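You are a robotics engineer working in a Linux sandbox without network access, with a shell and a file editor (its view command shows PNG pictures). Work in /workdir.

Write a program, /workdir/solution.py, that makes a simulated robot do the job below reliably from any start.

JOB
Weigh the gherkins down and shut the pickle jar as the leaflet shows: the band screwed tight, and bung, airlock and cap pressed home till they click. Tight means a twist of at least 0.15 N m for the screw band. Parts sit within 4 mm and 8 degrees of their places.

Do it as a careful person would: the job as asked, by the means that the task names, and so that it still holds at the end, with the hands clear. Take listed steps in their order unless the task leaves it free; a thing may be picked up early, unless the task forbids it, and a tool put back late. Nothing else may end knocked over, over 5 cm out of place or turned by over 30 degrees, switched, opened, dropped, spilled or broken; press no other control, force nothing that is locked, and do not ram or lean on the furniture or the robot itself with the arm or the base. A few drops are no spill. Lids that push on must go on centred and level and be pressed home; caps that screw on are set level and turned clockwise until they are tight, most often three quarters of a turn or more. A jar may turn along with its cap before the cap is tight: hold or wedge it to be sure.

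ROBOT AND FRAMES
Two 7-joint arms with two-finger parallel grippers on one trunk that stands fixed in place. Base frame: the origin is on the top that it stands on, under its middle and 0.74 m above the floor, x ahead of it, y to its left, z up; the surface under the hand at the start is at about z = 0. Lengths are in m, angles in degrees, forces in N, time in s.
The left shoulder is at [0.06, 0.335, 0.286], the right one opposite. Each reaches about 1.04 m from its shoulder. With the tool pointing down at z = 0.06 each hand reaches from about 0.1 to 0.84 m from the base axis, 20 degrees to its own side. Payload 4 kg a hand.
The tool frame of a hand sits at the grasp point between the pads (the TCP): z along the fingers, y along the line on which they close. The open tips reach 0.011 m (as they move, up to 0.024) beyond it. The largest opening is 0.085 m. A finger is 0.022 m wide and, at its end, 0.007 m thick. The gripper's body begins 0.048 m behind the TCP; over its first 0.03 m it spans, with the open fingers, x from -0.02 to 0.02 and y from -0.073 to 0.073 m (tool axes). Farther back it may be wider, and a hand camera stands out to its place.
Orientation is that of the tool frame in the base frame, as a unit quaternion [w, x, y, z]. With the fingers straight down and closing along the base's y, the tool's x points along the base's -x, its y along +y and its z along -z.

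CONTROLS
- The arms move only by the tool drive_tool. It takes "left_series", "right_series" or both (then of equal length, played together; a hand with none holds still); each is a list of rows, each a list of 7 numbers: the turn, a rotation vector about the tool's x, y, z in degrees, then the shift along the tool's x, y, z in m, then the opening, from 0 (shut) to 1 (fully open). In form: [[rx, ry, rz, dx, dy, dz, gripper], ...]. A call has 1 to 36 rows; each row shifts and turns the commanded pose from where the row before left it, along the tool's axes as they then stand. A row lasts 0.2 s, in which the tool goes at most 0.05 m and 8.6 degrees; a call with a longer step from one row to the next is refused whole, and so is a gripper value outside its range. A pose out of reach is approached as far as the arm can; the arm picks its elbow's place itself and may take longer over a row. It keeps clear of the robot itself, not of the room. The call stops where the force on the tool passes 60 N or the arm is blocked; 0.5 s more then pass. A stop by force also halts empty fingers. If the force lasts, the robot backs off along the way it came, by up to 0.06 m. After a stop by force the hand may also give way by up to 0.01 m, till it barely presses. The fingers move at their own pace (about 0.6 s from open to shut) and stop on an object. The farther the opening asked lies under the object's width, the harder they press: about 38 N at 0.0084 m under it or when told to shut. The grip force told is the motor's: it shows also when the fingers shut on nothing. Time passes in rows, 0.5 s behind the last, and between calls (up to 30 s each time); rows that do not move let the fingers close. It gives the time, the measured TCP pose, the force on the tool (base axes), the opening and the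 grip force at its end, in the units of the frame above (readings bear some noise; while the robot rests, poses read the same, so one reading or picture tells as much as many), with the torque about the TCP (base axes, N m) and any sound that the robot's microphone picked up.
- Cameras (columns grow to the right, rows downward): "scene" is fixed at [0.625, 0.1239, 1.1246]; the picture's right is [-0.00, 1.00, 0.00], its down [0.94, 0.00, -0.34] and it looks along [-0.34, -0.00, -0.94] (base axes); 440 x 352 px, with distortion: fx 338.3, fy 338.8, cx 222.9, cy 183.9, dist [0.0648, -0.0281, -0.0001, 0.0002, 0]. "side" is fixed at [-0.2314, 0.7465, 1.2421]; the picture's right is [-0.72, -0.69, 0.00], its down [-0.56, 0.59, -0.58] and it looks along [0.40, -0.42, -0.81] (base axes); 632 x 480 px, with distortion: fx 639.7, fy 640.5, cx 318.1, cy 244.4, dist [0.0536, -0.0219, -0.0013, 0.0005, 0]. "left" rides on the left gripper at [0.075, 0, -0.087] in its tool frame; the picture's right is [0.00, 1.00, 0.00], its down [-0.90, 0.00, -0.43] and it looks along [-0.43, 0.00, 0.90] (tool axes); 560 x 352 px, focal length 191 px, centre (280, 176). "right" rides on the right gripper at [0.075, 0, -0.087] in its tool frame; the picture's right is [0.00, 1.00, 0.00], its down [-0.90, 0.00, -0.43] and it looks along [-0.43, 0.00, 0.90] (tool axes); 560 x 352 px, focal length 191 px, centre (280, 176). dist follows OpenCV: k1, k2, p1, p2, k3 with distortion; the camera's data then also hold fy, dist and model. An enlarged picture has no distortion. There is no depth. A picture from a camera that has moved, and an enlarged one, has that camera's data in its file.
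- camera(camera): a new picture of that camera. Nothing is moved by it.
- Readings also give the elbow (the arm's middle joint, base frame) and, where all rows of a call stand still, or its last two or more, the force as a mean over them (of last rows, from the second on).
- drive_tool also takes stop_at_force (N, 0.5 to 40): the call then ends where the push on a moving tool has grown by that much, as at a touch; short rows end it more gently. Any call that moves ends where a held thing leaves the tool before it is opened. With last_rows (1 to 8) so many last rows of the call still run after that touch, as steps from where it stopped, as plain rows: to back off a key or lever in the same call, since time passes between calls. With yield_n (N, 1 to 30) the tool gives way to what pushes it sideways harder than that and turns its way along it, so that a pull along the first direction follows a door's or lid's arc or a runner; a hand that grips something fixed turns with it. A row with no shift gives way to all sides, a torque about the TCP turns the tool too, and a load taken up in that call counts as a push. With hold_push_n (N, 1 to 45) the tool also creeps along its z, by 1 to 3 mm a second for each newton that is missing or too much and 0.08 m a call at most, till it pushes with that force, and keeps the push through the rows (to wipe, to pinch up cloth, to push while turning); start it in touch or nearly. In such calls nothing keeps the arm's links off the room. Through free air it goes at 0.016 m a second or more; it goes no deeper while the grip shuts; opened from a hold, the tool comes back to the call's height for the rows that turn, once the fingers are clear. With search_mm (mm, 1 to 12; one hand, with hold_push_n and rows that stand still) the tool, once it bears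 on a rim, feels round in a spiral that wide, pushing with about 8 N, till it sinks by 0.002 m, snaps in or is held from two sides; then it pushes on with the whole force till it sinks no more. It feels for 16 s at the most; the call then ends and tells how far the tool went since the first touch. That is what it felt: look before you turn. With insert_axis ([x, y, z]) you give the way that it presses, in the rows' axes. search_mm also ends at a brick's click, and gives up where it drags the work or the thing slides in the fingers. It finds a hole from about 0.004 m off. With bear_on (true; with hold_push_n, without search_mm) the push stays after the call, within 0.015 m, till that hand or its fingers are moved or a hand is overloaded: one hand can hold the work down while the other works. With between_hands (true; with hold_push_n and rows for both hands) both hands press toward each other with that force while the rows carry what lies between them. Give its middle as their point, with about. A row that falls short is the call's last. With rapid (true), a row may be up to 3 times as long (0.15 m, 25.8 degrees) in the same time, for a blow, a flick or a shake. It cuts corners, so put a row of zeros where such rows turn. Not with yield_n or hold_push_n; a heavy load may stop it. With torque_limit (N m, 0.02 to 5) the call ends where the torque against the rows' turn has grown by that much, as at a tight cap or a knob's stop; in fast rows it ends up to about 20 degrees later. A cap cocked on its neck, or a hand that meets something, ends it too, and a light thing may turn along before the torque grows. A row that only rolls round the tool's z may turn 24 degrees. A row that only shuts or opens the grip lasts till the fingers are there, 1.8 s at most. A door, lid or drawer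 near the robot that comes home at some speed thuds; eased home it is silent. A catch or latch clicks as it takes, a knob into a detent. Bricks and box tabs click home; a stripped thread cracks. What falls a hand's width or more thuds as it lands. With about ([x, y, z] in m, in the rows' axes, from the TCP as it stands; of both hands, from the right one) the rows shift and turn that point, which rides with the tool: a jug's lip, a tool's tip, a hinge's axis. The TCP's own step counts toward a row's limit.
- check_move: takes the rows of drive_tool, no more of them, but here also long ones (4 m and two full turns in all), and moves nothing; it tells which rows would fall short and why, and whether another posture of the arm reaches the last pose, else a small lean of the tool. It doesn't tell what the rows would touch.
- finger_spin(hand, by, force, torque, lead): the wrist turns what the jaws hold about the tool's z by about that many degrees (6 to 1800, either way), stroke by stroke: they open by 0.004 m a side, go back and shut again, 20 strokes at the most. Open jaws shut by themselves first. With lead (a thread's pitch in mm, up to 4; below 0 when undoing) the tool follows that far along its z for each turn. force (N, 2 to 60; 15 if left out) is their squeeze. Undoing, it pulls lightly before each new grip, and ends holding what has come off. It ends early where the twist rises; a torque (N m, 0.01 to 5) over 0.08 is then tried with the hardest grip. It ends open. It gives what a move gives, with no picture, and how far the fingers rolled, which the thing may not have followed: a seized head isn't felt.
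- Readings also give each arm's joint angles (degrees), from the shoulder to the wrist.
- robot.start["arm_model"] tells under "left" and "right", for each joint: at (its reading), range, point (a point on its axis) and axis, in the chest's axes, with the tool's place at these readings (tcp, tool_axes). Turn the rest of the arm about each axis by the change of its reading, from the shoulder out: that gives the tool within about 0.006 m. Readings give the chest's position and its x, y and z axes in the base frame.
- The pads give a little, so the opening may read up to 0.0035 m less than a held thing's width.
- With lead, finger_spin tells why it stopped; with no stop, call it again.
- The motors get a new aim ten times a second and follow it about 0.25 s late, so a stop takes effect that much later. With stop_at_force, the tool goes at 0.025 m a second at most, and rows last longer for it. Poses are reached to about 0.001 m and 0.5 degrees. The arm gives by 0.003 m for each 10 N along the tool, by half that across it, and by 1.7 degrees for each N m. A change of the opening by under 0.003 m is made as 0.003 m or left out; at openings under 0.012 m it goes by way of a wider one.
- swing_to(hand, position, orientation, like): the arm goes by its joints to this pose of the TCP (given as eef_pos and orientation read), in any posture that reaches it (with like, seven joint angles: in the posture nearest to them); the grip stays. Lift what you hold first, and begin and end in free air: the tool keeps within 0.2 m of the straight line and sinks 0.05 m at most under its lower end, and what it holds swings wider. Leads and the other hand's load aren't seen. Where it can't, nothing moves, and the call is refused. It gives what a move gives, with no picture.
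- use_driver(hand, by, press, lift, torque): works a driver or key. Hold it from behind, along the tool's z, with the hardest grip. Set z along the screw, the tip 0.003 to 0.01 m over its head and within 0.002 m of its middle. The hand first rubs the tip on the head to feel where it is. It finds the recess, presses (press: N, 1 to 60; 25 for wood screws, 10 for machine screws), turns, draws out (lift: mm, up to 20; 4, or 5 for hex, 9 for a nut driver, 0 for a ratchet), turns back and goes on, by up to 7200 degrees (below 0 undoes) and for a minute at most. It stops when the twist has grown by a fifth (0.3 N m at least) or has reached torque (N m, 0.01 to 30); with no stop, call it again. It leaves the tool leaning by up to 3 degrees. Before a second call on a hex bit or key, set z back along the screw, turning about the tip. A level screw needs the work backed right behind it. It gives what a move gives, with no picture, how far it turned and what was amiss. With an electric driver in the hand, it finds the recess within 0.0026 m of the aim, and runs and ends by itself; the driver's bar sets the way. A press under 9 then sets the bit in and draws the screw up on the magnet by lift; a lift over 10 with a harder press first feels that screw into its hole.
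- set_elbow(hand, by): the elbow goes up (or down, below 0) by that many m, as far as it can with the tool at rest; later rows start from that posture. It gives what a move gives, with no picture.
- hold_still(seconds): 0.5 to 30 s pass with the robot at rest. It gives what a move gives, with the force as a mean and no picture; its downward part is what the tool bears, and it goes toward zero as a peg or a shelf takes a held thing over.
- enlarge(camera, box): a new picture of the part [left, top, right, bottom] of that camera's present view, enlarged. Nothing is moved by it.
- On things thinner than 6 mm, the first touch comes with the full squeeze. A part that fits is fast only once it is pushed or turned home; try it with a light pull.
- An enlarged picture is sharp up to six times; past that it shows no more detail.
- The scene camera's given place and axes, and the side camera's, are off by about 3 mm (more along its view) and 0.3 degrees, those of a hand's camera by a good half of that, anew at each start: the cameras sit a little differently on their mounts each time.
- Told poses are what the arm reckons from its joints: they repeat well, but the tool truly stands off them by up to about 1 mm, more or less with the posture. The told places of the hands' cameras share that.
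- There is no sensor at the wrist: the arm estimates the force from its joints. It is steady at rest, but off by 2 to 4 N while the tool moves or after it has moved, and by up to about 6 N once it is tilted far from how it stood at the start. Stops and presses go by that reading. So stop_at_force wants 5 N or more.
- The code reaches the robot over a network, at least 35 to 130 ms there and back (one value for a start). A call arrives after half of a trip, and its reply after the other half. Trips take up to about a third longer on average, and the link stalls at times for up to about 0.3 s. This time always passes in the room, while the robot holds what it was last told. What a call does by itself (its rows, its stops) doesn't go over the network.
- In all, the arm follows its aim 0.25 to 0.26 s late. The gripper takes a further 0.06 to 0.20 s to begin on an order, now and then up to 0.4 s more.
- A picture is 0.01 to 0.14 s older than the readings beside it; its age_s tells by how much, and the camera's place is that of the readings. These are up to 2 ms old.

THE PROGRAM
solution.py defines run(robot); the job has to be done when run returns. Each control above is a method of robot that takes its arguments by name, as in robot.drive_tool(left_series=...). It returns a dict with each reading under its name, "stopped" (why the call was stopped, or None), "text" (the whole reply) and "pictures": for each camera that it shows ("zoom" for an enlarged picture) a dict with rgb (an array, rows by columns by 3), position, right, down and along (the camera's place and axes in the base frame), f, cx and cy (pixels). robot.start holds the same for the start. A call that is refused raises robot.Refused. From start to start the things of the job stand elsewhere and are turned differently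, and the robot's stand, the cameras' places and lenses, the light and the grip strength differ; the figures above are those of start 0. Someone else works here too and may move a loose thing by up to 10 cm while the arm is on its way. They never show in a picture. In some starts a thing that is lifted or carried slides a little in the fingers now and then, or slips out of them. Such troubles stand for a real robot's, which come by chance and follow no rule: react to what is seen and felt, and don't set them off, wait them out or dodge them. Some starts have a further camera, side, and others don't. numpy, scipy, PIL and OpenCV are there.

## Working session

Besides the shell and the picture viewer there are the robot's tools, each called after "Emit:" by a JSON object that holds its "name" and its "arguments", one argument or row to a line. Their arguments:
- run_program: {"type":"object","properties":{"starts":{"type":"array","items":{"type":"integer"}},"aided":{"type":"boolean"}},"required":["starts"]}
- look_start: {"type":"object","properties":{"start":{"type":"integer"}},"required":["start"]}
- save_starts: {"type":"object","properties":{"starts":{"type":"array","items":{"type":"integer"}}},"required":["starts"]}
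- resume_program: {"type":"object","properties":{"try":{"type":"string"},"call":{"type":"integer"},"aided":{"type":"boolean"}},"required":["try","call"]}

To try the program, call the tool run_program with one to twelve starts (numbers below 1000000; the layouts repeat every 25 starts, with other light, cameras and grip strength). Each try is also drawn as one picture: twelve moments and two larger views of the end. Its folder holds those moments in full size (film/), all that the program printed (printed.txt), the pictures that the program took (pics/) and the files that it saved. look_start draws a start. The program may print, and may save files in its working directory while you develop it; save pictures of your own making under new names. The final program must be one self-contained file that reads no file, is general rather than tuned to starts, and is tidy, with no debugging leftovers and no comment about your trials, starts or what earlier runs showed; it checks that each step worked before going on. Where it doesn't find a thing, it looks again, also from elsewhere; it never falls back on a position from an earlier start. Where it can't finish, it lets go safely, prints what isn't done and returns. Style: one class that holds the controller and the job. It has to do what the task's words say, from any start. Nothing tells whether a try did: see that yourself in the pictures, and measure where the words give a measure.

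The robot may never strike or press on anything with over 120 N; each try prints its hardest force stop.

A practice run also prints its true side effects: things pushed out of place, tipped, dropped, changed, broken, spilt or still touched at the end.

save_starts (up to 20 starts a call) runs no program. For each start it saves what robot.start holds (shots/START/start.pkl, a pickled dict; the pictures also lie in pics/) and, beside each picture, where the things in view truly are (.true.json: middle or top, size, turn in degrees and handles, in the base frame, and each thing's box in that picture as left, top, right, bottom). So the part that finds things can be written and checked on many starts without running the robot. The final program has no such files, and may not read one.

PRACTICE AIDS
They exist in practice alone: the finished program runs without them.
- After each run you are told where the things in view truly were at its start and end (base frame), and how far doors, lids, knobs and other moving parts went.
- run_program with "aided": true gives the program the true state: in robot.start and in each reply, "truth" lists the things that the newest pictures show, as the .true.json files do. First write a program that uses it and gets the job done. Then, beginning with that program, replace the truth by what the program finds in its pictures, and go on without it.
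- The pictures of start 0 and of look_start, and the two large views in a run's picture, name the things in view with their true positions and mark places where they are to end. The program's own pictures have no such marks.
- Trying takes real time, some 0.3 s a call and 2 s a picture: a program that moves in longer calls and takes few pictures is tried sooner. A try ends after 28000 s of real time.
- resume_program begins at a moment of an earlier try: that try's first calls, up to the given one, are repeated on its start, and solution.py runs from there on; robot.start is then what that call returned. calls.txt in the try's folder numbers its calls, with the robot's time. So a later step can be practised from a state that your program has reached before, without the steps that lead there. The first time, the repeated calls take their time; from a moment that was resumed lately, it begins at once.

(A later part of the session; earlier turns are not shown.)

```bash
cd /workdir && cat src/b_mesh.py && cat src/d_vision.py
```

```text
# ---------------------------------------------------------------- shapes
# A skin is a stack of rings of points, given in millimetres, from below upward.

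def bevelled(outline, bevel):
    """An open outline with its left-hand corners cut off."""
    outline = np.array(outline, float)
    points = [outline[0]]
    for before, corner, after in zip(outline, outline[1:], outline[2:]):
        a, b = (side / np.linalg.norm(side) for side in (corner - before, after - corner))
        sharp = bevel and a[0] * b[1] - a[1] * b[0] > 0.9
        points += [corner - bevel * a, corner + bevel * b] if sharp else [corner]
    return points + [outline[-1]]


def lathe(profile, bevel=0.0):
    """Skin swept by a profile of (radius, height) points."""
    angle = np.arange(48) * np.pi / 24
    return MM * np.array([np.c_[r * np.cos(angle), r * np.sin(angle), np.full(48, z)]
                          for r, z in bevelled(profile, bevel)])


def prism(outline, bottom, top, bevel=0.0):
    """Upright skin over a convex outline that runs anticlockwise."""
    outline = np.array(outline, float)
    side = np.roll(outline, -1, 0) - outline
    normal = side[:, ::-1] * [1, -1] / np.linalg.norm(side, axis=1, keepdims=True)
    previous = np.roll(normal, 1, 0)
    inner = outline - bevel * (normal + previous) / (1 + (normal * previous).sum(1, keepdims=True))
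    middle = np.broadcast_to(outline.mean(0), outline.shape)
    flanks = [(outline, bottom + bevel), (outline, top - bevel)] if bevel else []
    rings = [(middle, bottom), (inner, bottom), *flanks, (inner, top), (middle, top)]
    return MM * np.array([np.c_[ring, np.full(len(ring), z)] for ring, z in rings])


def block(x0, x1, y0, y1, bottom, top, bevel=0.0):
    corners = [(x0, 0.5 * (y0 + y1)), (x0, y0), (x1, y0), (x1, y1), (x0, y1), (x0, 0.5 * (y0 + y1))]
    return prism(bevelled(corners, bevel * 0.99)[1:-1], bottom, top, bevel)


def half_lathe(profile, cut):
    """What lies beyond x = cut of a solid with this profile of (radius, height) points."""
    rings = []
    for radius, z in profile:
        angle = np.linspace(-1, 1, 21) * np.arccos(cut / radius)
        rings.append(np.c_[radius * np.cos(angle), radius * np.sin(angle), np.full(21, z)])
    bottom, top = (np.broadcast_to(ring.mean(0), ring.shape) for ring in (rings[0], rings[-1]))
    return MM * np.array([bottom, *rings, top])


def mesh(*skins, glass=False):
    """Corners, faces and edges of skins; every edge knows the two faces that meet in it."""
    faces, edges, corner_count, face_count = [], [], 0, 0
    for skin in skins:
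        rings, sides = skin.shape[:2]
        here = corner_count + np.arange(rings * sides).reshape(rings, sides)
        beside = np.roll(here, -1, 1)
        face = face_count + np.arange((rings - 1) * sides).reshape(rings - 1, sides)
        faces.append(np.stack([here[:-1], beside[:-1], beside[1:], here[1:]], -1).reshape(-1, 4))
        edges.append(np.stack([here[1:-1], beside[1:-1], face[:-1], face[1:]], -1).reshape(-1, 4))
        edges.append(np.stack([here[:-1], here[1:], face, np.roll(face, 1, 1)], -1).reshape(-1, 4))
        corner_count += here.size
        face_count += face.size
    corners = np.concatenate([skin.reshape(-1, 3) for skin in skins])
    faces, edges = np.concatenate(faces), np.concatenate(edges)
    quads = corners[faces]
    normals = np.cross(quads[:, 2] - quads[:, 0], quads[:, 3] - quads[:, 1])
    normals /= np.linalg.norm(normals, axis=1, keepdims=True) + 1e-15
    crease = (normals[edges[:, 2]] * normals[edges[:, 3]]).sum(1) < 0.85
    return SimpleNamespace(corners=corners, quads=quads, normals=normals, edges=edges, crease=crease, glass=glass)


def cloud(shape, spacing=0.007):
    """Points spread over the surface of a shape."""
    points = []
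    for a, b, c, d in shape.quads:
        u, v = (np.linspace(0, 1, int(length / spacing) + 2)
                for length in (max(np.linalg.norm(b - a), np.linalg.norm(c - d)), np.linalg.norm(d - a)))
        u, v = u[:, None, None], v[:, None]
        points.append(((a + u * (b - a)) * (1 - v) + (d + u * (c - d)) * v).reshape(-1, 3))
    points = np.concatenate(points)
    return points[np.unique(np.round(points / spacing), axis=0, return_index=True)[1]]


# ---------------------------------------------------------------- seeing
# A model is a list of (shape, pose).

def make_view(picture, correction):
    """A picture with its camera, a smoothed grey scale for each colour and its log colour ratios."""
    pose = shift(*picture["position"])
    pose[:3, :3] = np.array([picture["right"], picture["down"], picture["along"]]).T
    rgb = np.asarray(picture["rgb"], np.float32)
    smooth = cv2.GaussianBlur(rgb, (0, 0), 1.0) + 8
    red, green, blue = np.moveaxis(smooth, -1, 0)
    bright = smooth.max(2)
    return SimpleNamespace(
        pose=pose @ correction, size=rgb.shape[1::-1], clear=np.ones_like(bright),
        lens=np.array([[picture["f"], 0, picture["cx"] - 0.5], [0, picture["f"], picture["cy"] - 0.5], [0, 0, 1]]),
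        tone=cv2.GaussianBlur(16 * np.sqrt(rgb), (0, 0), 0.9),
        colour=np.log(np.dstack([red / green, blue / green, bright / np.median(bright)])))


def project(view, points):
    seen = apply(np.linalg.inv(view.pose), points) @ view.lens.T
    return seen[..., :2] / np.maximum(seen[..., 2:], 0.001)


def paint(size, polygons):
    mask = np.zeros(size[::-1], np.float32)
    for polygon in np.round(16 * np.clip(polygons, -20000, 20000)).astype(np.int32):
        cv2.fillConvexPoly(mask, polygon, 1.0, shift=4)
    return mask


def cover(view, model):
    """Mask of the pixels that a model takes up."""
    quads = np.concatenate([apply(pose, shape.quads) for shape, pose in model] + [np.zeros((0, 4, 3))])
    ahead = (apply(np.linalg.inv(view.pose), quads)[..., 2] > 0.01).all(1)
    return paint(view.size, project(view, quads[ahead]))


def without(view, model, margin=3):
    """The same view with a model's pixels left out."""
    blocked = cv2.dilate(cover(view, model), np.ones((2 * margin + 1,) * 2))
    return SimpleNamespace(**{**vars(view), "clear": view.clear * (1 - blocked)})


def table_tint(view):
    """The log colour ratios that a view gives to the table in front of the robot."""
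    patch = paint(view.size, [project(view, circle(shift(x=0.3), 0.25))]) * view.clear > 0.5
    return np.median(view.colour[patch], 0) * [1, 1, 0]


def untinted(view, tint):
    """The same view with its colours told from the table's, which takes out the cast of the light and the camera."""
    return SimpleNamespace(**{**vars(view), "colour": (view.colour - tint).astype(np.float32)})


def heightened(view):
    """The same view with enough contrast to show clear plastic."""
    warmth = cv2.GaussianBlur(view.colour[..., 0] - view.colour[..., 1], (0, 0), 0.8)
    return SimpleNamespace(**{**vars(view), "tone": np.dstack([2.5 * view.tone, 900 * warmth])})


def sample(image, pixels):
    """Values of an image at rows of points; zero outside it."""
    return cv2.remap(image, np.clip(pixels, -9, 9999).astype(np.float32), None, cv2.INTER_LINEAR)


def likeness(view, kind):
    """How well each pixel fits a thing's colour, from 0 to 1.

    The clear cup only greys the bluish table round about, and paper has blank patches, unlike the speckled floor.
    """
    if kind == "cup":
        warmth = view.colour[..., 0] - view.colour[..., 1]
        window = 2 * int(min(0.06 * view.lens[0, 0] / view.pose[2, 3], 120)) + 1
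        ground = cv2.medianBlur(np.clip(128 + 200 * warmth, 0, 255).astype(np.uint8), window) / np.float32(200) - 0.64
        return np.clip(np.minimum((warmth - ground) / 0.08, (0.4 - warmth + ground) / 0.1), 0, 1) * (ground < 0.2)
    *typical, hue_spread, light_spread = COLOURS[kind]
    off = (view.colour - typical) / [hue_spread, hue_spread, light_spread]
    misfit = 0.5 * (off ** 2).sum(2)
    if kind == "leaflet":
        bright = view.colour[..., 2]
        grain = cv2.blur(np.abs(bright - cv2.blur(bright, (7, 7))), (9, 9))
        misfit += (cv2.erode(grain, np.ones((25, 25))) / 0.015) ** 2
    return np.exp(-misfit).astype(np.float32)


def hidden(eye, points, model):
    """Which points lie behind the opaque shapes of a model."""
    rays = points - eye
    behind = np.zeros(len(points), bool)
    for shape, pose in model:
        if shape.glass:
            continue
        quads, normals = apply(pose, shape.quads) - eye, shape.normals @ np.linalg.inv(pose[:3, :3])
        height = (quads[:, 0] * normals).sum(1)
        quads, normals, height = quads[height < 0], normals[height < 0], height[height < 0]
        crossing = height / np.minimum(rays @ normals.T, -1e-12)
        hit = crossing < 1 - 0.6 * MM / np.linalg.norm(rays, axis=1, keepdims=True)
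        for i in range(4):
            hit &= rays @ np.cross(quads[:, i - 1], quads[:, i]).T <= 1e-15
        behind |= hit.any(1)
    return behind


def visible_edges(view, model):
    """Points on the edges that the camera sees, their normals in the picture, and weights."""
    eye = view.pose[:3, 3]
    ends, weights = [], []
    for shape, pose in model:
        facing = ((apply(np.linalg.inv(pose), eye) - shape.quads[:, 0]) * shape.normals).sum(1) > 0
        first, second = facing[shape.edges[:, 2]], facing[shape.edges[:, 3]]
        chosen = (first != second) | (shape.crease & (first | shape.glass))
        ends.append(apply(pose, shape.corners[shape.edges[chosen, :2]]))
        weights.append(np.where(first != second, 1.0, 0.4)[chosen])
    ends, weights = np.concatenate(ends), np.concatenate(weights)
    along = np.diff(project(view, ends), axis=1)[:, 0]
    length = np.clip(np.linalg.norm(along, axis=1), 1e-6, 600)
    total = np.cumsum(length)
    marks = np.arange(0, total[-1], max(4.0, total[-1] / 1600))
    edge = np.searchsorted(total, marks)
    points = ends[edge, 1] + ((total[edge] - marks) / length[edge])[:, None] * (ends[edge, 0] - ends[edge, 1])
    normals = along[edge, ::-1] * [1, -1] / (np.linalg.norm(along[edge], axis=1, keepdims=True) + 1e-9)
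    pixels, weights = project(view, points), weights[edge]
    keep = sample(view.clear, pixels[None])[0] > 0.99
    keep[keep] = ~hidden(eye, points[keep], model)
    outline = keep & (weights == 1)
    if outline.any():
        keep &= outline | (cKDTree(pixels[outline]).query(pixels)[0] > 4)
    return points[keep], normals[keep], weights[keep]


def edge_profiles(view, pixels, normals, reach):
    """Edge strength across each normal, pixel by pixel, and how clearly that edge runs the right way."""
    steps = pixels[:, None] + np.arange(-reach - 1, reach + 2)[:, None] * normals[:, None]
    sideways = normals[:, None, ::-1] * [1.5, -1.5]
    rows = [sample(view.tone, steps + side * sideways) for side in (-1, 0, 1)]
    middle = sum(rows) / 3
    seen = sample(cv2.erode(view.clear, np.ones((5, 5)), borderValue=0), steps)[:, 1:-1] > 0.99
    across = seen * np.linalg.norm(middle[:, 2:] - middle[:, :-2], axis=2) / 2
    aslant = np.linalg.norm(rows[2] - rows[0], axis=2)[:, 1:-1] / 3
    return across, np.maximum(across - 1.5 * aslant, 0) / (across + 3)


def nearest_edges(strength, clarity, width):
    """For each profile, the offset of the best edge near its middle, and how clear that edge is."""
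    offsets = np.arange(strength.shape[1]) - strength.shape[1] // 2
    peak = (strength >= np.roll(strength, 1, 1)) & (strength > np.roll(strength, -1, 1))
    peak[:, [0, -1]] = False
    merit = peak * clarity * strength ** 0.25 * np.exp(-0.5 * (offsets / width) ** 2)
    row, best = np.arange(len(merit)), np.clip(merit.argmax(1), 1, len(offsets) - 2)
    before, top, after = (strength[row, best + i] for i in (-1, 0, 1))
    fine = np.clip(0.5 * (before - after) / np.minimum(before - 2 * top + after, -1e-6), -0.5, 0.5)
    return offsets[best] + fine, (peak * clarity)[row, best]


def fit(views, model, frame, doubt):
    """The motion that lays a model's edges on those of the pictures, and the share of them found.

    doubt gives how far the model may be off along (in millimetres) and about the axes of frame. A random
    search that narrows step by step finds the right edges, and least squares then settle on them.
    """
    doubt = np.array(doubt, float) * ([MM] * 3 + [1] * 3)
    random = np.random.default_rng(0)
    state, support = np.zeros(6), 0.0

    def motion(value):
        return frame @ screw(value * doubt) @ np.linalg.inv(frame)

    for spread in (1.0, 0.4, 0.0, 0.0):
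        moved = motion(state)
        nudges = [motion(state + 0.01 * unit) @ np.linalg.inv(moved) for unit in np.eye(6)]
        edges, slope, weights = [], [], []
        for view in views:
            points, normals, weight = visible_edges(view, [(shape, moved @ pose) for shape, pose in model])
            if len(points) >= 20:
                pixels = project(view, points)
                edges.append((view, pixels, normals))
                weights.append(weight)
                slope.append(np.stack([((project(view, apply(nudge, points)) - pixels) * normals).sum(1) / 0.01
                                       for nudge in nudges], 1))
        if not edges:
            return moved, 0.0
        slope, weights = np.concatenate(slope), np.concatenate(weights)
        typical = spread * np.sqrt((slope ** 2).sum(1).mean())
        reach = int(np.clip(4 * typical, 5, 120))
        strength, clarity = np.concatenate([edge_profiles(*edge, reach) for edge in edges], 1).astype(np.float32)
        step = np.zeros(6)
        if spread:
            scatter = spread * np.eye(6)
            for blur in np.geomspace(max(typical / 5, 1), 1, 7):
                soft = cv2.GaussianBlur(clarity, (2 * int(3 * blur) + 1, 1), blur) * np.sqrt(blur)
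                tries = step + random.normal(size=(600, 6)) @ scatter.T
                landing = np.clip(np.round(tries @ slope.T).astype(int) + reach, 0, 2 * reach)
                score = soft[np.arange(len(slope)), landing] @ weights / weights.sum()
                best = tries[np.argsort(0.004 * ((state + tries) ** 2).sum(1) - score)[:30]]
                step = best[:8].mean(0)
                scatter = np.linalg.cholesky(1.5 * np.cov(best.T) + 1e-5 * np.eye(6))
        else:
            offset, clear = nearest_edges(strength, clarity, 2.0)
            for _ in range(8):
                miss = offset - slope @ step
                trust = 0.2 * weights * clear / (1 + (miss / 0.8) ** 2)
                step += np.linalg.solve(slope.T @ (trust[:, None] * slope) + np.eye(6),
                                        slope.T @ (trust * miss) - state - step)
            support = ((clear > 0.15) & (np.abs(offset - slope @ step) < 1.5)) @ weights / weights.sum()
        state = state + step
    return motion(state), support


def direction_field(image):
    """Edges as vectors at twice their angle, so that both signs of an edge count alike, and their power."""
    dx, dy = (cv2.Sobel(image, cv2.CV_32F, *order, scale=0.125).reshape(*image.shape[:2], -1)
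              for order in ((1, 0), (0, 1)))
    return np.dstack([(dx * dx - dy * dy).sum(2), (2 * dx * dy).sum(2)]), (dx * dx + dy * dy).sum(2)


def from_above(views, kind, corner, size, pitch, height):
    """Edge directions, colour likeness and the number of views, over a level plane."""
    total = np.zeros((size[1], size[0], 4), np.float32)
    plane = np.array([[pitch, 0, corner[0]], [0, pitch, corner[1]], [0, 0, height], [0, 0, 1]])
    for view in views:
        mapping = view.lens @ np.linalg.inv(view.pose)[:3] @ plane
        tone, like, seen = (cv2.warpPerspective(layer, mapping, size, flags=cv2.INTER_LINEAR | cv2.WARP_INVERSE_MAP)
                            for layer in (view.tone, likeness(view, kind), view.clear))
        depth = mapping[2, 0] * np.arange(size[0]) + mapping[2, 1] * np.arange(size[1])[:, None] + mapping[2, 2]
        seen = cv2.erode(seen, np.ones((5, 5))) * (depth > 0.02)
        field, power = direction_field(cv2.GaussianBlur(tone, (0, 0), 1.0))
        total += np.dstack([field / (power + 4)[..., None], like, np.ones_like(like)]) * seen[..., None]
    total[..., :3] /= np.maximum(total[..., 3:], 1)
    return cv2.split(total)


def match(layer, stamp):
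    return cv2.filter2D(layer, -1, stamp, borderType=cv2.BORDER_CONSTANT)


def peaks(scores, turns, radius):
    """The four highest scores of a map that lie a radius apart, each with its column and row and its turn."""
    scores = scores.copy()
    for _ in range(4):
        row, column = np.unravel_index(scores.argmax(), scores.shape)
        yield float(scores[row, column]), np.array([column, row]), turns[row, column]
        cv2.circle(scores, (int(column), int(row)), radius, 0, -1)


def spot(views, kind, rest, middle, half, pitch, floor=0.0):
    """Likely places of a thing that rests in one way, best first, as (score, pose).

    The pictures are laid flat on the level of its outline, and outline and colour are matched there. The outline
    is taken from straight above, but for a single view, as that sees it in the middle.
    """
    pose, level, period = rest
    size = tuple(int(2 * extent / pitch) for extent in half)
    corner = np.array(middle[:2]) - half
    *field, like, _ = from_above(views, kind, corner, size, pitch, floor + level)
    quads = apply(pose, (BRINE if kind == "jar" else SHAPES[kind]).quads)
    ray = views[0].pose[:3, 3] - [*middle[:2], floor + level] if len(views) == 1 else np.array([0, 0, 1])
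    parallax = (level - quads[..., 2:]) * ray[:2] / ray[2]
    radius = int((np.linalg.norm(quads[..., :2], axis=2) + np.linalg.norm(parallax, axis=2)).max() / pitch) + 6
    best, turn = np.zeros(size[::-1], np.float32), np.zeros(size[::-1])
    for yaw in np.arange(0, period, min(np.degrees(4 / radius) + 1, 10)) if period else [0]:
        stamp = paint((2 * radius + 1,) * 2, (apply(rot(2, yaw), quads)[..., :2] + parallax) / pitch + radius)
        edges, power = direction_field(cv2.GaussianBlur(stamp, (0, 0), 1.2))
        line_score = sum(match(field[i], edges[..., i] / power.sum()) for i in (0, 1))
        around = cv2.dilate(stamp, np.ones((11, 11))) - cv2.dilate(stamp, np.ones((5, 5)))
        fill_score = match(like, stamp / stamp.sum() - 0.7 * around / around.sum())
        score = np.maximum(line_score, 0) * np.sqrt(np.maximum(fill_score, 0))
        turn[score > best] = yaw
        best = np.maximum(best, score)
    return [(score, shift(*(corner + pitch * place), floor) @ rot(2, yaw) @ pose)
            for score, place, yaw in peaks(best, turn, int(0.7 * radius))]


def spot_leaflet(views):
    """Score and pose of the leaflet: a leaning sheet of paper that faces the robot, with edges all round it."""
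    pitch, corner, size, radius = 0.008, np.array([0.0, -0.7]), (140, 175), 38
    places = corner + pitch * np.dstack(np.meshgrid(np.arange(size[0]), np.arange(size[1])))
    across = np.arange(-0.256, 0.26, 0.004)
    levels = []
    for up in (-0.025, 0.02, 0.08, 0.15, 0.22, 0.275, 0.32):
        points = apply(LEAFLET_FACE, np.c_[across, 0 * across + up, 0 * across])
        inside = (np.abs(across) < 0.21) & (0 < up < 0.297)
        like = from_above(views, "leaflet", corner, size, pitch, max(points[0, 2], 0))[2]
        levels.append((points, np.where(inside, 1.0, -1.5), like))
    best, turn = np.zeros(size[::-1], np.float32), np.zeros(size[::-1])
    for yaw in range(0, 360, 3):
        score = np.zeros_like(best)
        for points, votes, like in levels:
            stamp = np.zeros((2 * radius + 1,) * 2, np.float32)
            columns, rows = np.round(apply(rot(2, yaw), points)[:, :2] / pitch + radius).astype(int).T
            np.add.at(stamp, (rows, columns), votes / (4 * len(across)))
            score += match(like, stamp)
        score *= places @ rot(2, yaw)[:2, 1] > 0.2
        turn[score > best] = yaw
        best = np.maximum(best, score)
    found = []
    for score, place, yaw in peaks(best, turn, 8):
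        pose = shift(*(corner + pitch * place)) @ rot(2, yaw)
        motion, support = fit(views, [(SHAPES["leaflet"], pose)], pose, (15, 15, 0, 0, 0, 3))
        found.append((np.sqrt(score * support), motion @ pose))
    return max(found, key=itemgetter(0))


def gherkin_heading(view, jar):
    """Direction in which the gherkins lie at the surface of the brine."""
    size, pitch = 160, 0.0005
    along, across, *_ = from_above([view], "jar", jar[:2, 3] - size * pitch / 2, (size, size), pitch, 0.126)
    inside = cv2.circle(np.zeros((size, size), np.uint8), (size // 2, size // 2), size // 2, 1, -1) > 0
    field = along[inside] + 1j * across[inside]
    mean = field.sum()
    for _ in range(5):
        mean = (field * np.exp(-0.5 * (np.angle(field / mean) / 0.5) ** 2)).sum()
    return np.degrees(np.angle(mean)) / 2 + 90
```

```bash
cd /workdir && sed -n 1,450p src/e_job.py
```

```text
# ---------------------------------------------------------------- the job

class PickleJarJob:
    """Finds the parts with the hand cameras and fits them to the jar one by one, checking each."""

    def __init__(self, robot):
        self.robot = robot
        self.readings = dict(robot.start)
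        self.opening = dict.fromkeys(HANDS, FULL_OPENING)
        self.camera_error = dict.fromkeys(HANDS, np.eye(4))
        self.tint = dict.fromkeys(HANDS, 0.0)
        self.clicks = 0
        self.loose = {}      # poses of the things on the table
        self.built = {}      # poses of the jar and of the parts on it
        self.held = None     # the part being carried, with its pose in the tool frame
        self.dropped = set()
        self.done = []
        self.gherkins = 0.0

    # ------------------------------------------------------------ moving

    def call(self, control, **arguments):
        reply = getattr(self.robot, control)(**arguments)
        self.readings.update(reply)
        heard = [row for row in reply["text"].splitlines() if row.startswith("heard")]
        self.clicks += sum(row.count("snap") + row.count("click") for row in heard)
        if self.held and "left the tool" in (reply["stopped"] or ""):
            self.lose()
        return reply

    def lose(self):
        """Notes where the part has slipped out of the hand, and breaks off what was being done with it."""
        held, self.held = self.held, None
        self.loose[held.name] = self.tool(held.hand) @ held.pose
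        self.dropped.add(held.name)
        raise InterruptedError(f"the {held.name} slipped out of the hand")

    def tool(self, hand):
        pose = shift(*self.readings[hand + "_eef_pos"])
        pose[:3, :3] = Rotation.from_quat(np.roll(self.readings[hand + "_orientation"], -1)).as_matrix()
        return pose

    def joints(self, hand):
        return np.array(self.readings[hand + "_joint angles"]) * JOINT_SIGNS[hand]

    def force(self, hand):
        return np.array(self.readings[hand + "_wrist_force"])

    def drive(self, hand, steps, **options):
        """Runs steps, each a shift and a rotation vector in the tool's axes; tells whether all of them ran."""
        rows = [[*np.roll(step, 3).tolist(), min(self.opening[hand] / FULL_OPENING, 1.0)] for step in steps]
        return not any(self.call("drive_tool", **{hand + "_series": rows[first:first + 36]}, **options)["stopped"]
                       for first in range(0, len(rows), 36))

    def move(self, hand, goal, pace=0.02, **options):
        poses = [self.tool(hand), *line(self.tool(hand), goal, pace)]
        return self.drive(hand, [between(a, b) for a, b in zip(poses, poses[1:])], **options)

    def grip(self, hand, opening):
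        self.opening[hand] = float(opening)
        if not self.drive(hand, [np.zeros(6)]):
            self.drive(hand, [np.zeros(6)])

    def settle(self, hand, goal):
        """Goes to a pose nearby and corrects what the arm has left over."""
        for _ in range(4):
            free = self.move(hand, goal, 0.004, stop_at_force=10)
            left = between(self.tool(hand), goal)
            if not free or (apart(self.tool(hand), goal) < 0.25 * MM and np.linalg.norm(left[3:]) < 0.4):
                break

    def feel(self, hand, goal, force=6):
        """Goes gently toward a pose until there or until something stays in the way; gives the way left."""
        left = np.inf
        for _ in range(6):
            before = left
            free = self.move(hand, goal, 0.002, stop_at_force=force)
            left = np.linalg.norm(between(self.tool(hand), goal)[:3])
            if free or before - left < 0.5 * MM:
                break
        return left

    def swing(self, hand, joints, splits=3):
        """Turns all joints evenly to a posture, in legs where the tool would stray far; tells whether it got there."""
        tools = arm_frames(hand, np.linspace(self.joints(hand), joints, 15))[2]
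        way = tools[:, :3, 3]
        stray = np.linalg.norm(way - np.linspace(way[0], way[-1], len(way)), axis=1).max()
        if not splits or (stray < 0.15 and way[:, 2].min() > way[[0, -1], 2].min() - 0.03):
            turn = np.roll(Rotation.from_matrix(tools[-1, :3, :3]).as_quat(), 1)
            with suppress(self.robot.Refused):
                if self.call("swing_to", hand=hand, position=way[-1].tolist(), orientation=turn.tolist(),
                             like=(joints * JOINT_SIGNS[hand]).tolist())["stopped"]:
                    raise RuntimeError(f"the {hand} arm was stopped on its way")
                return True
        halfway = (self.joints(hand) + joints) / 2
        return splits > 0 and self.swing(hand, halfway, splits - 1) and self.swing(hand, joints, splits - 1)

    # ------------------------------------------------------------ keeping clear

    def clearance(self, hand, opening=None, ignore=None, loaded=True, fingers=True, other_arm=PARKED):
        """A function that gives, for postures of an arm, the narrowest gap to anything around."""
        carried = hand_balls(self.opening[hand] if opening is None else opening)
        near_table = np.arange(len(carried)) < PAD_BALLS
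        if not fingers:
            keep = carried[:, 2] < -0.025
            carried, near_table = carried[keep], near_table[keep]
        if loaded and self.held and self.held.hand == hand:
            load = apply(self.held.pose, CLOUDS[kind_of(self.held.name)][::2])
            carried = np.vstack([carried, np.c_[load, np.full(len(load), 0.002)]])
            near_table = np.r_[near_table, np.ones(len(load), bool)]
        things = {**self.loose, **self.built}
        points = np.vstack([[0, 0, -1]] + [apply(pose, CLOUDS[kind_of(name)])
                                           for name, pose in things.items() if name != ignore])
        tree = cKDTree(points)
        other, other_radii = arm_balls(OTHER[hand], other_arm, hand_balls(FULL_OPENING)[PAD_BALLS - 1:])
        walls = []
        if "leaflet" in things:
            facing = heading(things["leaflet"][:, 1])
            normals = rot(2, [facing, 90 * round(facing / 90)])[:, :3, 0]
            walls += [(normal, normal @ things["leaflet"][:3, 3] + 0.125) for normal in normals]
            walls += [(normal, max(least, (points @ normal).max() + 0.04))
                      for normal, least in zip(np.array([[1, 0, 0], [0, 1, 0], [0, -1, 0]]), (1.0, 0.6, 0.6))]

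        def gaps(joints):
            centres, radii = arm_balls(hand, joints, carried)
            x, y, z = np.moveaxis(centres, -1, 0)

            def column(axis, radius, top):
                beside, above = np.hypot(x - axis[0], y - axis[1]) - radius, z - top
                return np.hypot(np.maximum(beside, 0), np.maximum(above, 0))

            on_hand = np.arange(len(radii)) < len(carried)
            gap = np.min([
                z + 0.012 * np.r_[near_table, np.zeros(len(radii) - len(carried))],
                tree.query(centres, distance_upper_bound=0.12)[0] - 0.001,
                column((0, 0), 0.056, 0.11), column((np.minimum(0.025 - 0.25 * z, 0), 0), 0.035, 2.0),
                column(SHOULDER[OTHER[hand]], 0.07, 0.36), np.where(on_hand, column(SHOULDER[hand], 0.063, 0.34), 1),
                (np.linalg.norm(centres[:, :, None] - other[0], axis=3) - other_radii).min(2) - 0.03,
                *(limit - centres @ normal for normal, limit in walls)], 0)
            return (gap - radii).min(1)

        return gaps

    def route(self, hand, goal, room):
        """Postures that lead to a goal posture and keep this much room, except near the ends; else None."""
        gaps = self.clearance(hand, other_arm=self.joints(OTHER[hand]))
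        nodes = np.array([self.joints(hand), goal, *detours(hand, self.joints(hand)), *detours(hand, goal)])
        ends, end_gaps = arm_frames(hand, nodes[:2])[2][:, :3, 3], gaps(nodes[:2])

        def passable(joints):
            distance = np.linalg.norm(arm_frames(hand, joints)[2][:, None, :3, 3] - ends, axis=2)
            return gaps(joints) >= np.minimum((end_gaps - 0.002 + 4 * room * distance).min(1), room)

        def span(a, b):
            return np.abs((nodes[a] - nodes[b]) * [1, 1, 1, 1, 0.5, 0.5, 0.2]).max()

        queue, unreached = [(0.0, 0.0, [0])], set(np.flatnonzero(passable(nodes)))
        while queue:
            _, length, way = heapq.heappop(queue)
            if way[-1] not in unreached:
                continue
            if len(way) > 1:
                leg = np.linspace(nodes[way[-2]], nodes[way[-1]], int(span(*way[-2:]) / 1.2) + 3)
                if not (passable(leg[::5]).all() and passable(leg).all()):
                    continue
            if way[-1] == 1:
                return nodes[way[1:]]
            unreached.remove(way[-1])
            for node in unreached:
                longer = length + span(way[-1], node) + 15
                heapq.heappush(queue, (longer + span(node, 1) + 15 * (node != 1), longer, way + [node]))
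        return None

    def reach(self, hand, joints):
        """Takes an arm to a posture by a free route; tells whether there was one."""
        for room in (0.03, 0.012):
            way = self.route(hand, joints, room)
            if way is not None and all(self.swing(hand, posture) for posture in way):
                return True
        return False

    def park(self, hand):
        if np.abs(self.joints(hand) - PARKED)[:6].max() > 3:
            wrist = np.clip(self.joints(hand)[6], -90, 90)
            if not self.reach(hand, np.r_[PARKED[:6], wrist]):
                raise RuntimeError(f"the {hand} arm has no free way back")

    def travel(self, hand, goal):
        """Parks the other arm and takes the tool to a pose; tells whether there was a free route."""
        self.park(OTHER[hand])
        return self.reach(hand, arm_joints(hand, goal))

    def easiest(self, hand, tools, costs=0.0, gap=0.004, **options):
        """Indices and costs of the sequences of tool poses that an arm can follow clear of things, best first."""
        costs = costs + strain(hand, tools).max(1) + 0.01 * np.abs(
            arm_joints(hand, tools[:, 0]) - self.joints(hand)).max(1)
        joints = arm_joints(hand, tools)
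        costs[np.abs(np.diff(joints, axis=1)).max((1, 2), initial=0) > 60] = np.inf
        able = np.flatnonzero(costs < np.inf)
        if len(able):
            gaps = self.clearance(hand, **options)(joints[able].reshape(-1, 7)).reshape(len(able), -1).min(1)
            costs[able] += 400 * np.maximum(gap + 0.012 - gaps, 0)
            able = able[gaps > gap]
        able = able[np.argsort(costs[able])]
        return able, costs[able]

    # ------------------------------------------------------------ looking

    def own_model(self, hand):
        """What may hide things from a hand's camera: the robot itself."""
        model = POST + hand_model(self.tool(hand), self.readings[hand + "_opening"])
        return model + [link for side in HANDS for link in arm_model(side, self.joints(side))]

    def load_model(self, hand, fuller=0.045):
        """The part in a hand; the soft bung is a little fuller than the opening between the fingers."""
        if not self.held or self.held.hand != hand:
            return []
        squash = np.eye(4)
        if self.held.name == "bung":
            squash[1, 1] = np.clip(self.readings[hand + "_opening"] / self.held.width + fuller, 0.3, 1)
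        return [(SHAPES[kind_of(self.held.name)], self.tool(hand) @ squash @ self.held.pose)]

    def enlarge(self, hand, box):
        picture = self.call("enlarge", camera=hand, box=[int(round(edge)) for edge in box])["pictures"]["zoom"]
        return untinted(make_view(picture, self.camera_error[hand]), self.tint[hand])

    def overview(self):
        """The whole view of the fixed camera, without the robot."""
        height, width = self.robot.start["pictures"]["scene"]["rgb"].shape[:2]
        picture = self.call("enlarge", camera="scene", box=[0, 0, width, height])["pictures"]["zoom"]
        view = without(make_view(picture, np.eye(4)), [part for hand in HANDS for part in self.own_model(hand)])
        return untinted(view, table_tint(view))

    def hand_camera(self, hand):
        return SimpleNamespace(pose=self.tool(hand) @ CAMERA_MOUNT, lens=HAND_LENS, size=HAND_PICTURE)

    def zoom(self, hand, points, margin):
        """A still, enlarged view of some points and a margin around them, without the robot."""
        self.call("hold_still", seconds=0.5)
        pixels = project(self.hand_camera(hand), points[:, None] + margin * np.r_[np.eye(3), -np.eye(3)])
        whole = np.array(HAND_PICTURE)
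        low, high = np.clip(pixels.min((0, 1)), 0, whole), np.clip(pixels.max((0, 1)), 0, whole)
        half = whole * np.clip(((high - low) / whole).max(), 0.17, 1) / 2
        middle = np.clip((low + high) / 2, half, whole - half)
        return without(self.enlarge(hand, [*(middle - half), *(middle + half)]), self.own_model(hand), 1)

    def wide_views(self, hand):
        self.call("hold_still", seconds=0.5)
        return [without(self.enlarge(hand, box), self.own_model(hand), 1)
                for box in ([0, 8, 300, 197], [260, 8, 560, 197])]

    def calibrate(self, hand):
        """Finds a camera's tint from the table and its seat on the mount from the open pads; tells whether it could."""
        self.call("hold_still", seconds=0.5)
        self.camera_error[hand], self.tint[hand] = np.eye(4), 0.0
        self.tint[hand] = table_tint(without(self.enlarge(hand, [0, 0, *HAND_PICTURE]), self.own_model(hand)))
        view = self.enlarge(hand, [172, 172, 388, 308])
        motion, support = fit([view], [(OPEN_PADS, self.tool(hand))], view.pose, (2, 2, 2, 0.08, 0.08, 0.08))
        if support > 0.6:
            self.camera_error[hand] = np.linalg.inv(motion @ view.pose) @ view.pose
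        return support > 0.6

    def survey_views(self, stations, calibrating=False):
        views = []
        for hand in HANDS:
            uncalibrated = calibrating
            for x, y, z, forward in stations:
                camera = shift(x, y * np.sign(SHOULDER[hand][1]), z) @ rot(1, -forward) @ rot(2, 180) @ TOOL_DOWN
                if self.travel(hand, camera @ shift(*-CAMERA_MOUNT[:3, 3])):
                    uncalibrated = uncalibrated and not self.calibrate(hand)
                    views += self.wide_views(hand)
        return views

    def look_at(self, hand, target, radius, tools, distances, slant_cost=0.15):
        """Takes a camera, turned as in one of these tool poses, to where it sees a level circle best."""
        camera = self.hand_camera(hand)
        hiding = hand_model(self.tool(hand), self.readings[hand + "_opening"]) + self.load_model(hand)
        clear = cv2.erode(1 - cover(camera, hiding), np.ones((9, 9)), borderValue=0)
        aims = np.array([(u, v, 1) for u in range(130, 431, 30) for v in range(40, 221, 20)])
        aims = aims @ np.linalg.inv(HAND_LENS).T
        aims = (np.multiply.outer(distances, aims / np.linalg.norm(aims, axis=1, keepdims=True))).reshape(-1, 3)
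        poses, costs = [], []
        for tool in tools:
            axes = (tool @ CAMERA_MOUNT)[:3, :3]
            seen = (aims[:, None] + (circle(target, radius) - target[:3, 3]) @ axes) @ HAND_LENS.T
            share = sample(clear, seen[..., :2] / np.maximum(seen[..., 2:], 0.01)).mean(1)
            rays = aims @ axes.T
            lengths = np.linalg.norm(rays, axis=1)
            cost = 40 * (1 - share) + slant_cost * np.degrees(np.arccos(-rays[:, 2] / lengths)) + 60 * lengths
            for best in np.argsort(cost)[:max(300 // len(tools), 6)]:
                pose = tool.copy()
                pose[:3, 3] = target[:3, 3] - rays[best] - tool[:3, :3] @ CAMERA_MOUNT[:3, 3]
                poses.append(pose)
                costs.append(cost[best])
        self.park(OTHER[hand])
        order, _ = self.easiest(hand, np.array(poses)[:, None], np.array(costs), gap=0.015)
        return any(self.travel(hand, poses[index]) for index in order[:5])

    def candidates(self, views, name, rests, middle=(0.5, 0.0), half=(0.56, 0.64), pitch=0.002):
        """Places on the table where these views may show a thing at rest, best first, as (score, pose)."""
        kind = kind_of(name)
        known = [(MASKS[kind_of(other)], pose) for other, pose in {**self.loose, **self.built}.items()
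                 if other != name and (kind, other) != ("seal", "cross")]
        views = [without(view, known) for view in views]
        found = [(score * (0.85 if index else 1), pose) for index, rest in enumerate(rests)
                 for score, pose in spot(views, kind, rest, middle, half, pitch)]

        def on_table(pose):
            along, behind, _ = apply(np.linalg.inv(self.loose["leaflet"]) @ pose, MIDDLES[kind])
            return behind < (-0.1 if abs(along) < 0.222 else 0.09)

        return sorted((place for place in found if on_table(place[1])), key=itemgetter(0), reverse=True)

    def survey(self):
        """Looks over the table, from more places if need be, until everything is found."""
        views, overview = [], self.overview()
        for stations, strictness in zip(SURVEYS, STRICTNESS):
            views += self.survey_views(stations, calibrating=not views)
            self.loose, self.built = {}, {}
            score, leaflet = spot_leaflet([overview, *views])
            missing = ["leaflet"]
            if score > strictness * LEAST_SCORE["leaflet"]:
                self.loose["leaflet"] = leaflet
                missing = []
                for name in SEARCH_ORDER:
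                    found = self.candidates(views, name, RESTS[kind_of(name)][:1])
                    if found and found[0][0] > strictness * LEAST_SCORE[kind_of(name)]:
                        (self.built if name == "jar" else self.loose)[name] = found[0][1]
                    else:
                        missing.append(name)
            if not missing:
                return
        if {"leaflet", "jar"} & set(missing):
            raise RuntimeError(f"the {missing[0]} was not found")

    def search(self, name, doubted):
        """Looks for a lost part near its last place, then all over the table; doubted places count for less."""
        kind, last, views = kind_of(name), self.loose.pop(name, None), []

        def odds(pose):
            nearness = 0 if last is None else np.exp(-(apart(pose, last) / 0.2) ** 2)
            return (1 + nearness) * 0.4 ** sum(middles_apart(kind, pose, place) < 0.02 for place in doubted)

        for stations, strictness in ((None, 1), *zip(SURVEYS, STRICTNESS)):
            if stations:
                views += self.survey_views(stations)
            elif last is not None:
                views += self.views_around(last)
            found = [(score * odds(pose), pose) for score, pose in self.candidates(views, name, RESTS[kind])]
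            score, pose = max(found, key=itemgetter(0), default=(0, None))
            if score > strictness * LEAST_SCORE[kind]:
                self.loose[name] = pose
                return
        raise RuntimeError(f"the {name} was not found within reach")

    def views_around(self, pose):
        """Wide views of a place, from the hand that is nearest."""
        tools = [spin @ rot(1, tilt) @ TOOL_DOWN for spin in spins(12) for tilt in (0, -20, -40)]
        for hand in sorted(HANDS, key=lambda side: np.linalg.norm(SHOULDER[side] - pose[:3, 3])):
            self.park(OTHER[hand])
            self.grip(hand, FULL_OPENING)
            if self.look_at(hand, shift(*pose[:3, 3]), 0.13, tools, (0.34, 0.42)):
                return self.wide_views(hand)
        return []

    def refine(self, view, kind, pose, doubt):
        """A thing's pose fitted to a view, and the share of its edges that were found."""
        view = heightened(view) if kind in ("jar", "cup") else view
        motion, support = fit([view], [(SHAPES[kind], pose)], shift(*apply(pose, MIDDLES[kind])), doubt)
        return motion @ pose, support

    def measure(self, hand, name):
        """Takes a close look at a loose part and corrects its pose; tells whether it is there."""
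        kind, pose = kind_of(name), self.loose[name]
        middle = apply(pose, MIDDLES[kind])
        view = self.zoom(hand, apply(pose, SHAPES[kind].corners), 0.022)

        def fitted(guess):
            turn = 7 * (kind in ("weight", "band") or lying(guess))
            return self.refine(view, kind, guess, (4, 4, 4, 5, 5, 0) if kind == "seal" else (4, 4, 0.5, 0.3, 0.3, turn))

        fits = [fitted(pose)]
        if fits[0][1] < 0.75 or name in self.dropped:
            guesses = [guess for rest in RESTS[kind]
                       for _, guess in self.candidates([view], name, [rest], middle, (0.1, 0.1), 0.001)[:2]]
            guesses += [swivel(apply(guess, MIDDLES[kind]), 180) @ guess
                        for guess in [pose, *guesses[::2]] if lying(guess)]
            fits += map(fitted, guesses)
        merits = [support ** 2 * visible_edges(view, [(SHAPES[kind], pose)])[2].sum() for pose, support in fits]
        pose, support = fits[np.argmax(merits)]
        if support > LEAST_SUPPORT:
            self.loose[name] = pose
        return support > LEAST_SUPPORT

    def measure_hold(self):
        """Checks that the part is still in the hand, and whether it has stayed, sunk or slid in any other way."""
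        hand, kind = self.held.hand, kind_of(self.held.name)
        view = self.zoom(hand, apply(self.tool(hand) @ self.held.pose, SHAPES[kind].corners), 0.01)
        view = heightened(view) if kind == "cup" else view
        tool = self.tool(hand)
        if self.readings[hand + "_opening"] < 0.3 * self.held.width or self.readings[hand + "_gripper_force"] < 1:
            self.lose()
        soft = kind == "bung"
        models = [self.load_model(hand, fuller) for fuller in ((0.02, 0.045, 0.07) if soft else (0,))]
        pads = tool @ shift(z=0.015)
        plumb = pads @ rot(1, heading(-tool[2, [2, 0]]))
        motion, support = np.eye(4), 0.24
        for frame, doubt, lead in ((pads, (1, 0.4, 0.4, 0.4, 0.6, 0.7), 0.06),
                                   (plumb, (0.4, 0.4, 4, 0.4, 1, 0.7), 0.02),
                                   (pads, (1.2 if soft else 5, 0.4, 5, 0.6, 8, 1), 0.06)):
            found = max((fit([view], model, frame, doubt) for model in models), key=itemgetter(1))
            if found[1] > support + lead:
                motion, support = found
        self.held.pose = np.linalg.inv(tool) @ motion @ tool @ self.held.pose

    def landmarks(self):
        """The parts by which the jar's place is best seen now, and the circle that takes them in."""
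        names = list(self.built)
        if "lid" in names:
            names = [name for name in ("band", "lid", "bung")[:2 if "cup" in names else 3] if name in names]
        return names, shift(*self.built["jar"][:2, 3], 0.18 if "lid" in names else 0.172)

    def sight(self, view, doubt):
        """Corrects the place of the jar, with all that is on it; tells whether it was seen."""
        names, top = self.landmarks()
        if "cup" in self.built:
            view = without(view, [(SHAPES["cup"], self.built["cup"])])
        model = [(SHAPES[kind_of(name)], self.built[name]) for name in names]
        motion, support = fit([heightened(view) if "jar" in names else view], model, top, doubt)
        if support < LEAST_SUPPORT:
            return False
        self.built = {name: motion @ pose for name, pose in self.built.items()}
        if "band" in names and "cup" not in self.built:
            name = names[-1]
            around = without(view, [(SHAPES["band"], self.built["band"])])
            pose, support = self.refine(around, name, self.built[name], (1.2, 1.2, 0, 0, 0, 0))
            if support > 0.7:
                self.built[name] = pose
        self.built = {name: shift(z=-motion[2, 3]) @ pose for name, pose in self.built.items()}
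        return True

    def sight_jar(self, hand, tool):
        """Looks at the jar past the hand, turned as it will be there, and follows the jar if it has been moved."""
        for distances in ((0.17, 0.2, 0.24, 0.28), (0.3, 0.34), (0.22, 0.26), (0.36, 0.42)):
            names, top = self.landmarks()
            if not self.look_at(hand, top, 0.06, [tool], distances):
                continue
            view = without(self.zoom(hand, circle(top, 0.066), 0.012), self.load_model(hand))
```

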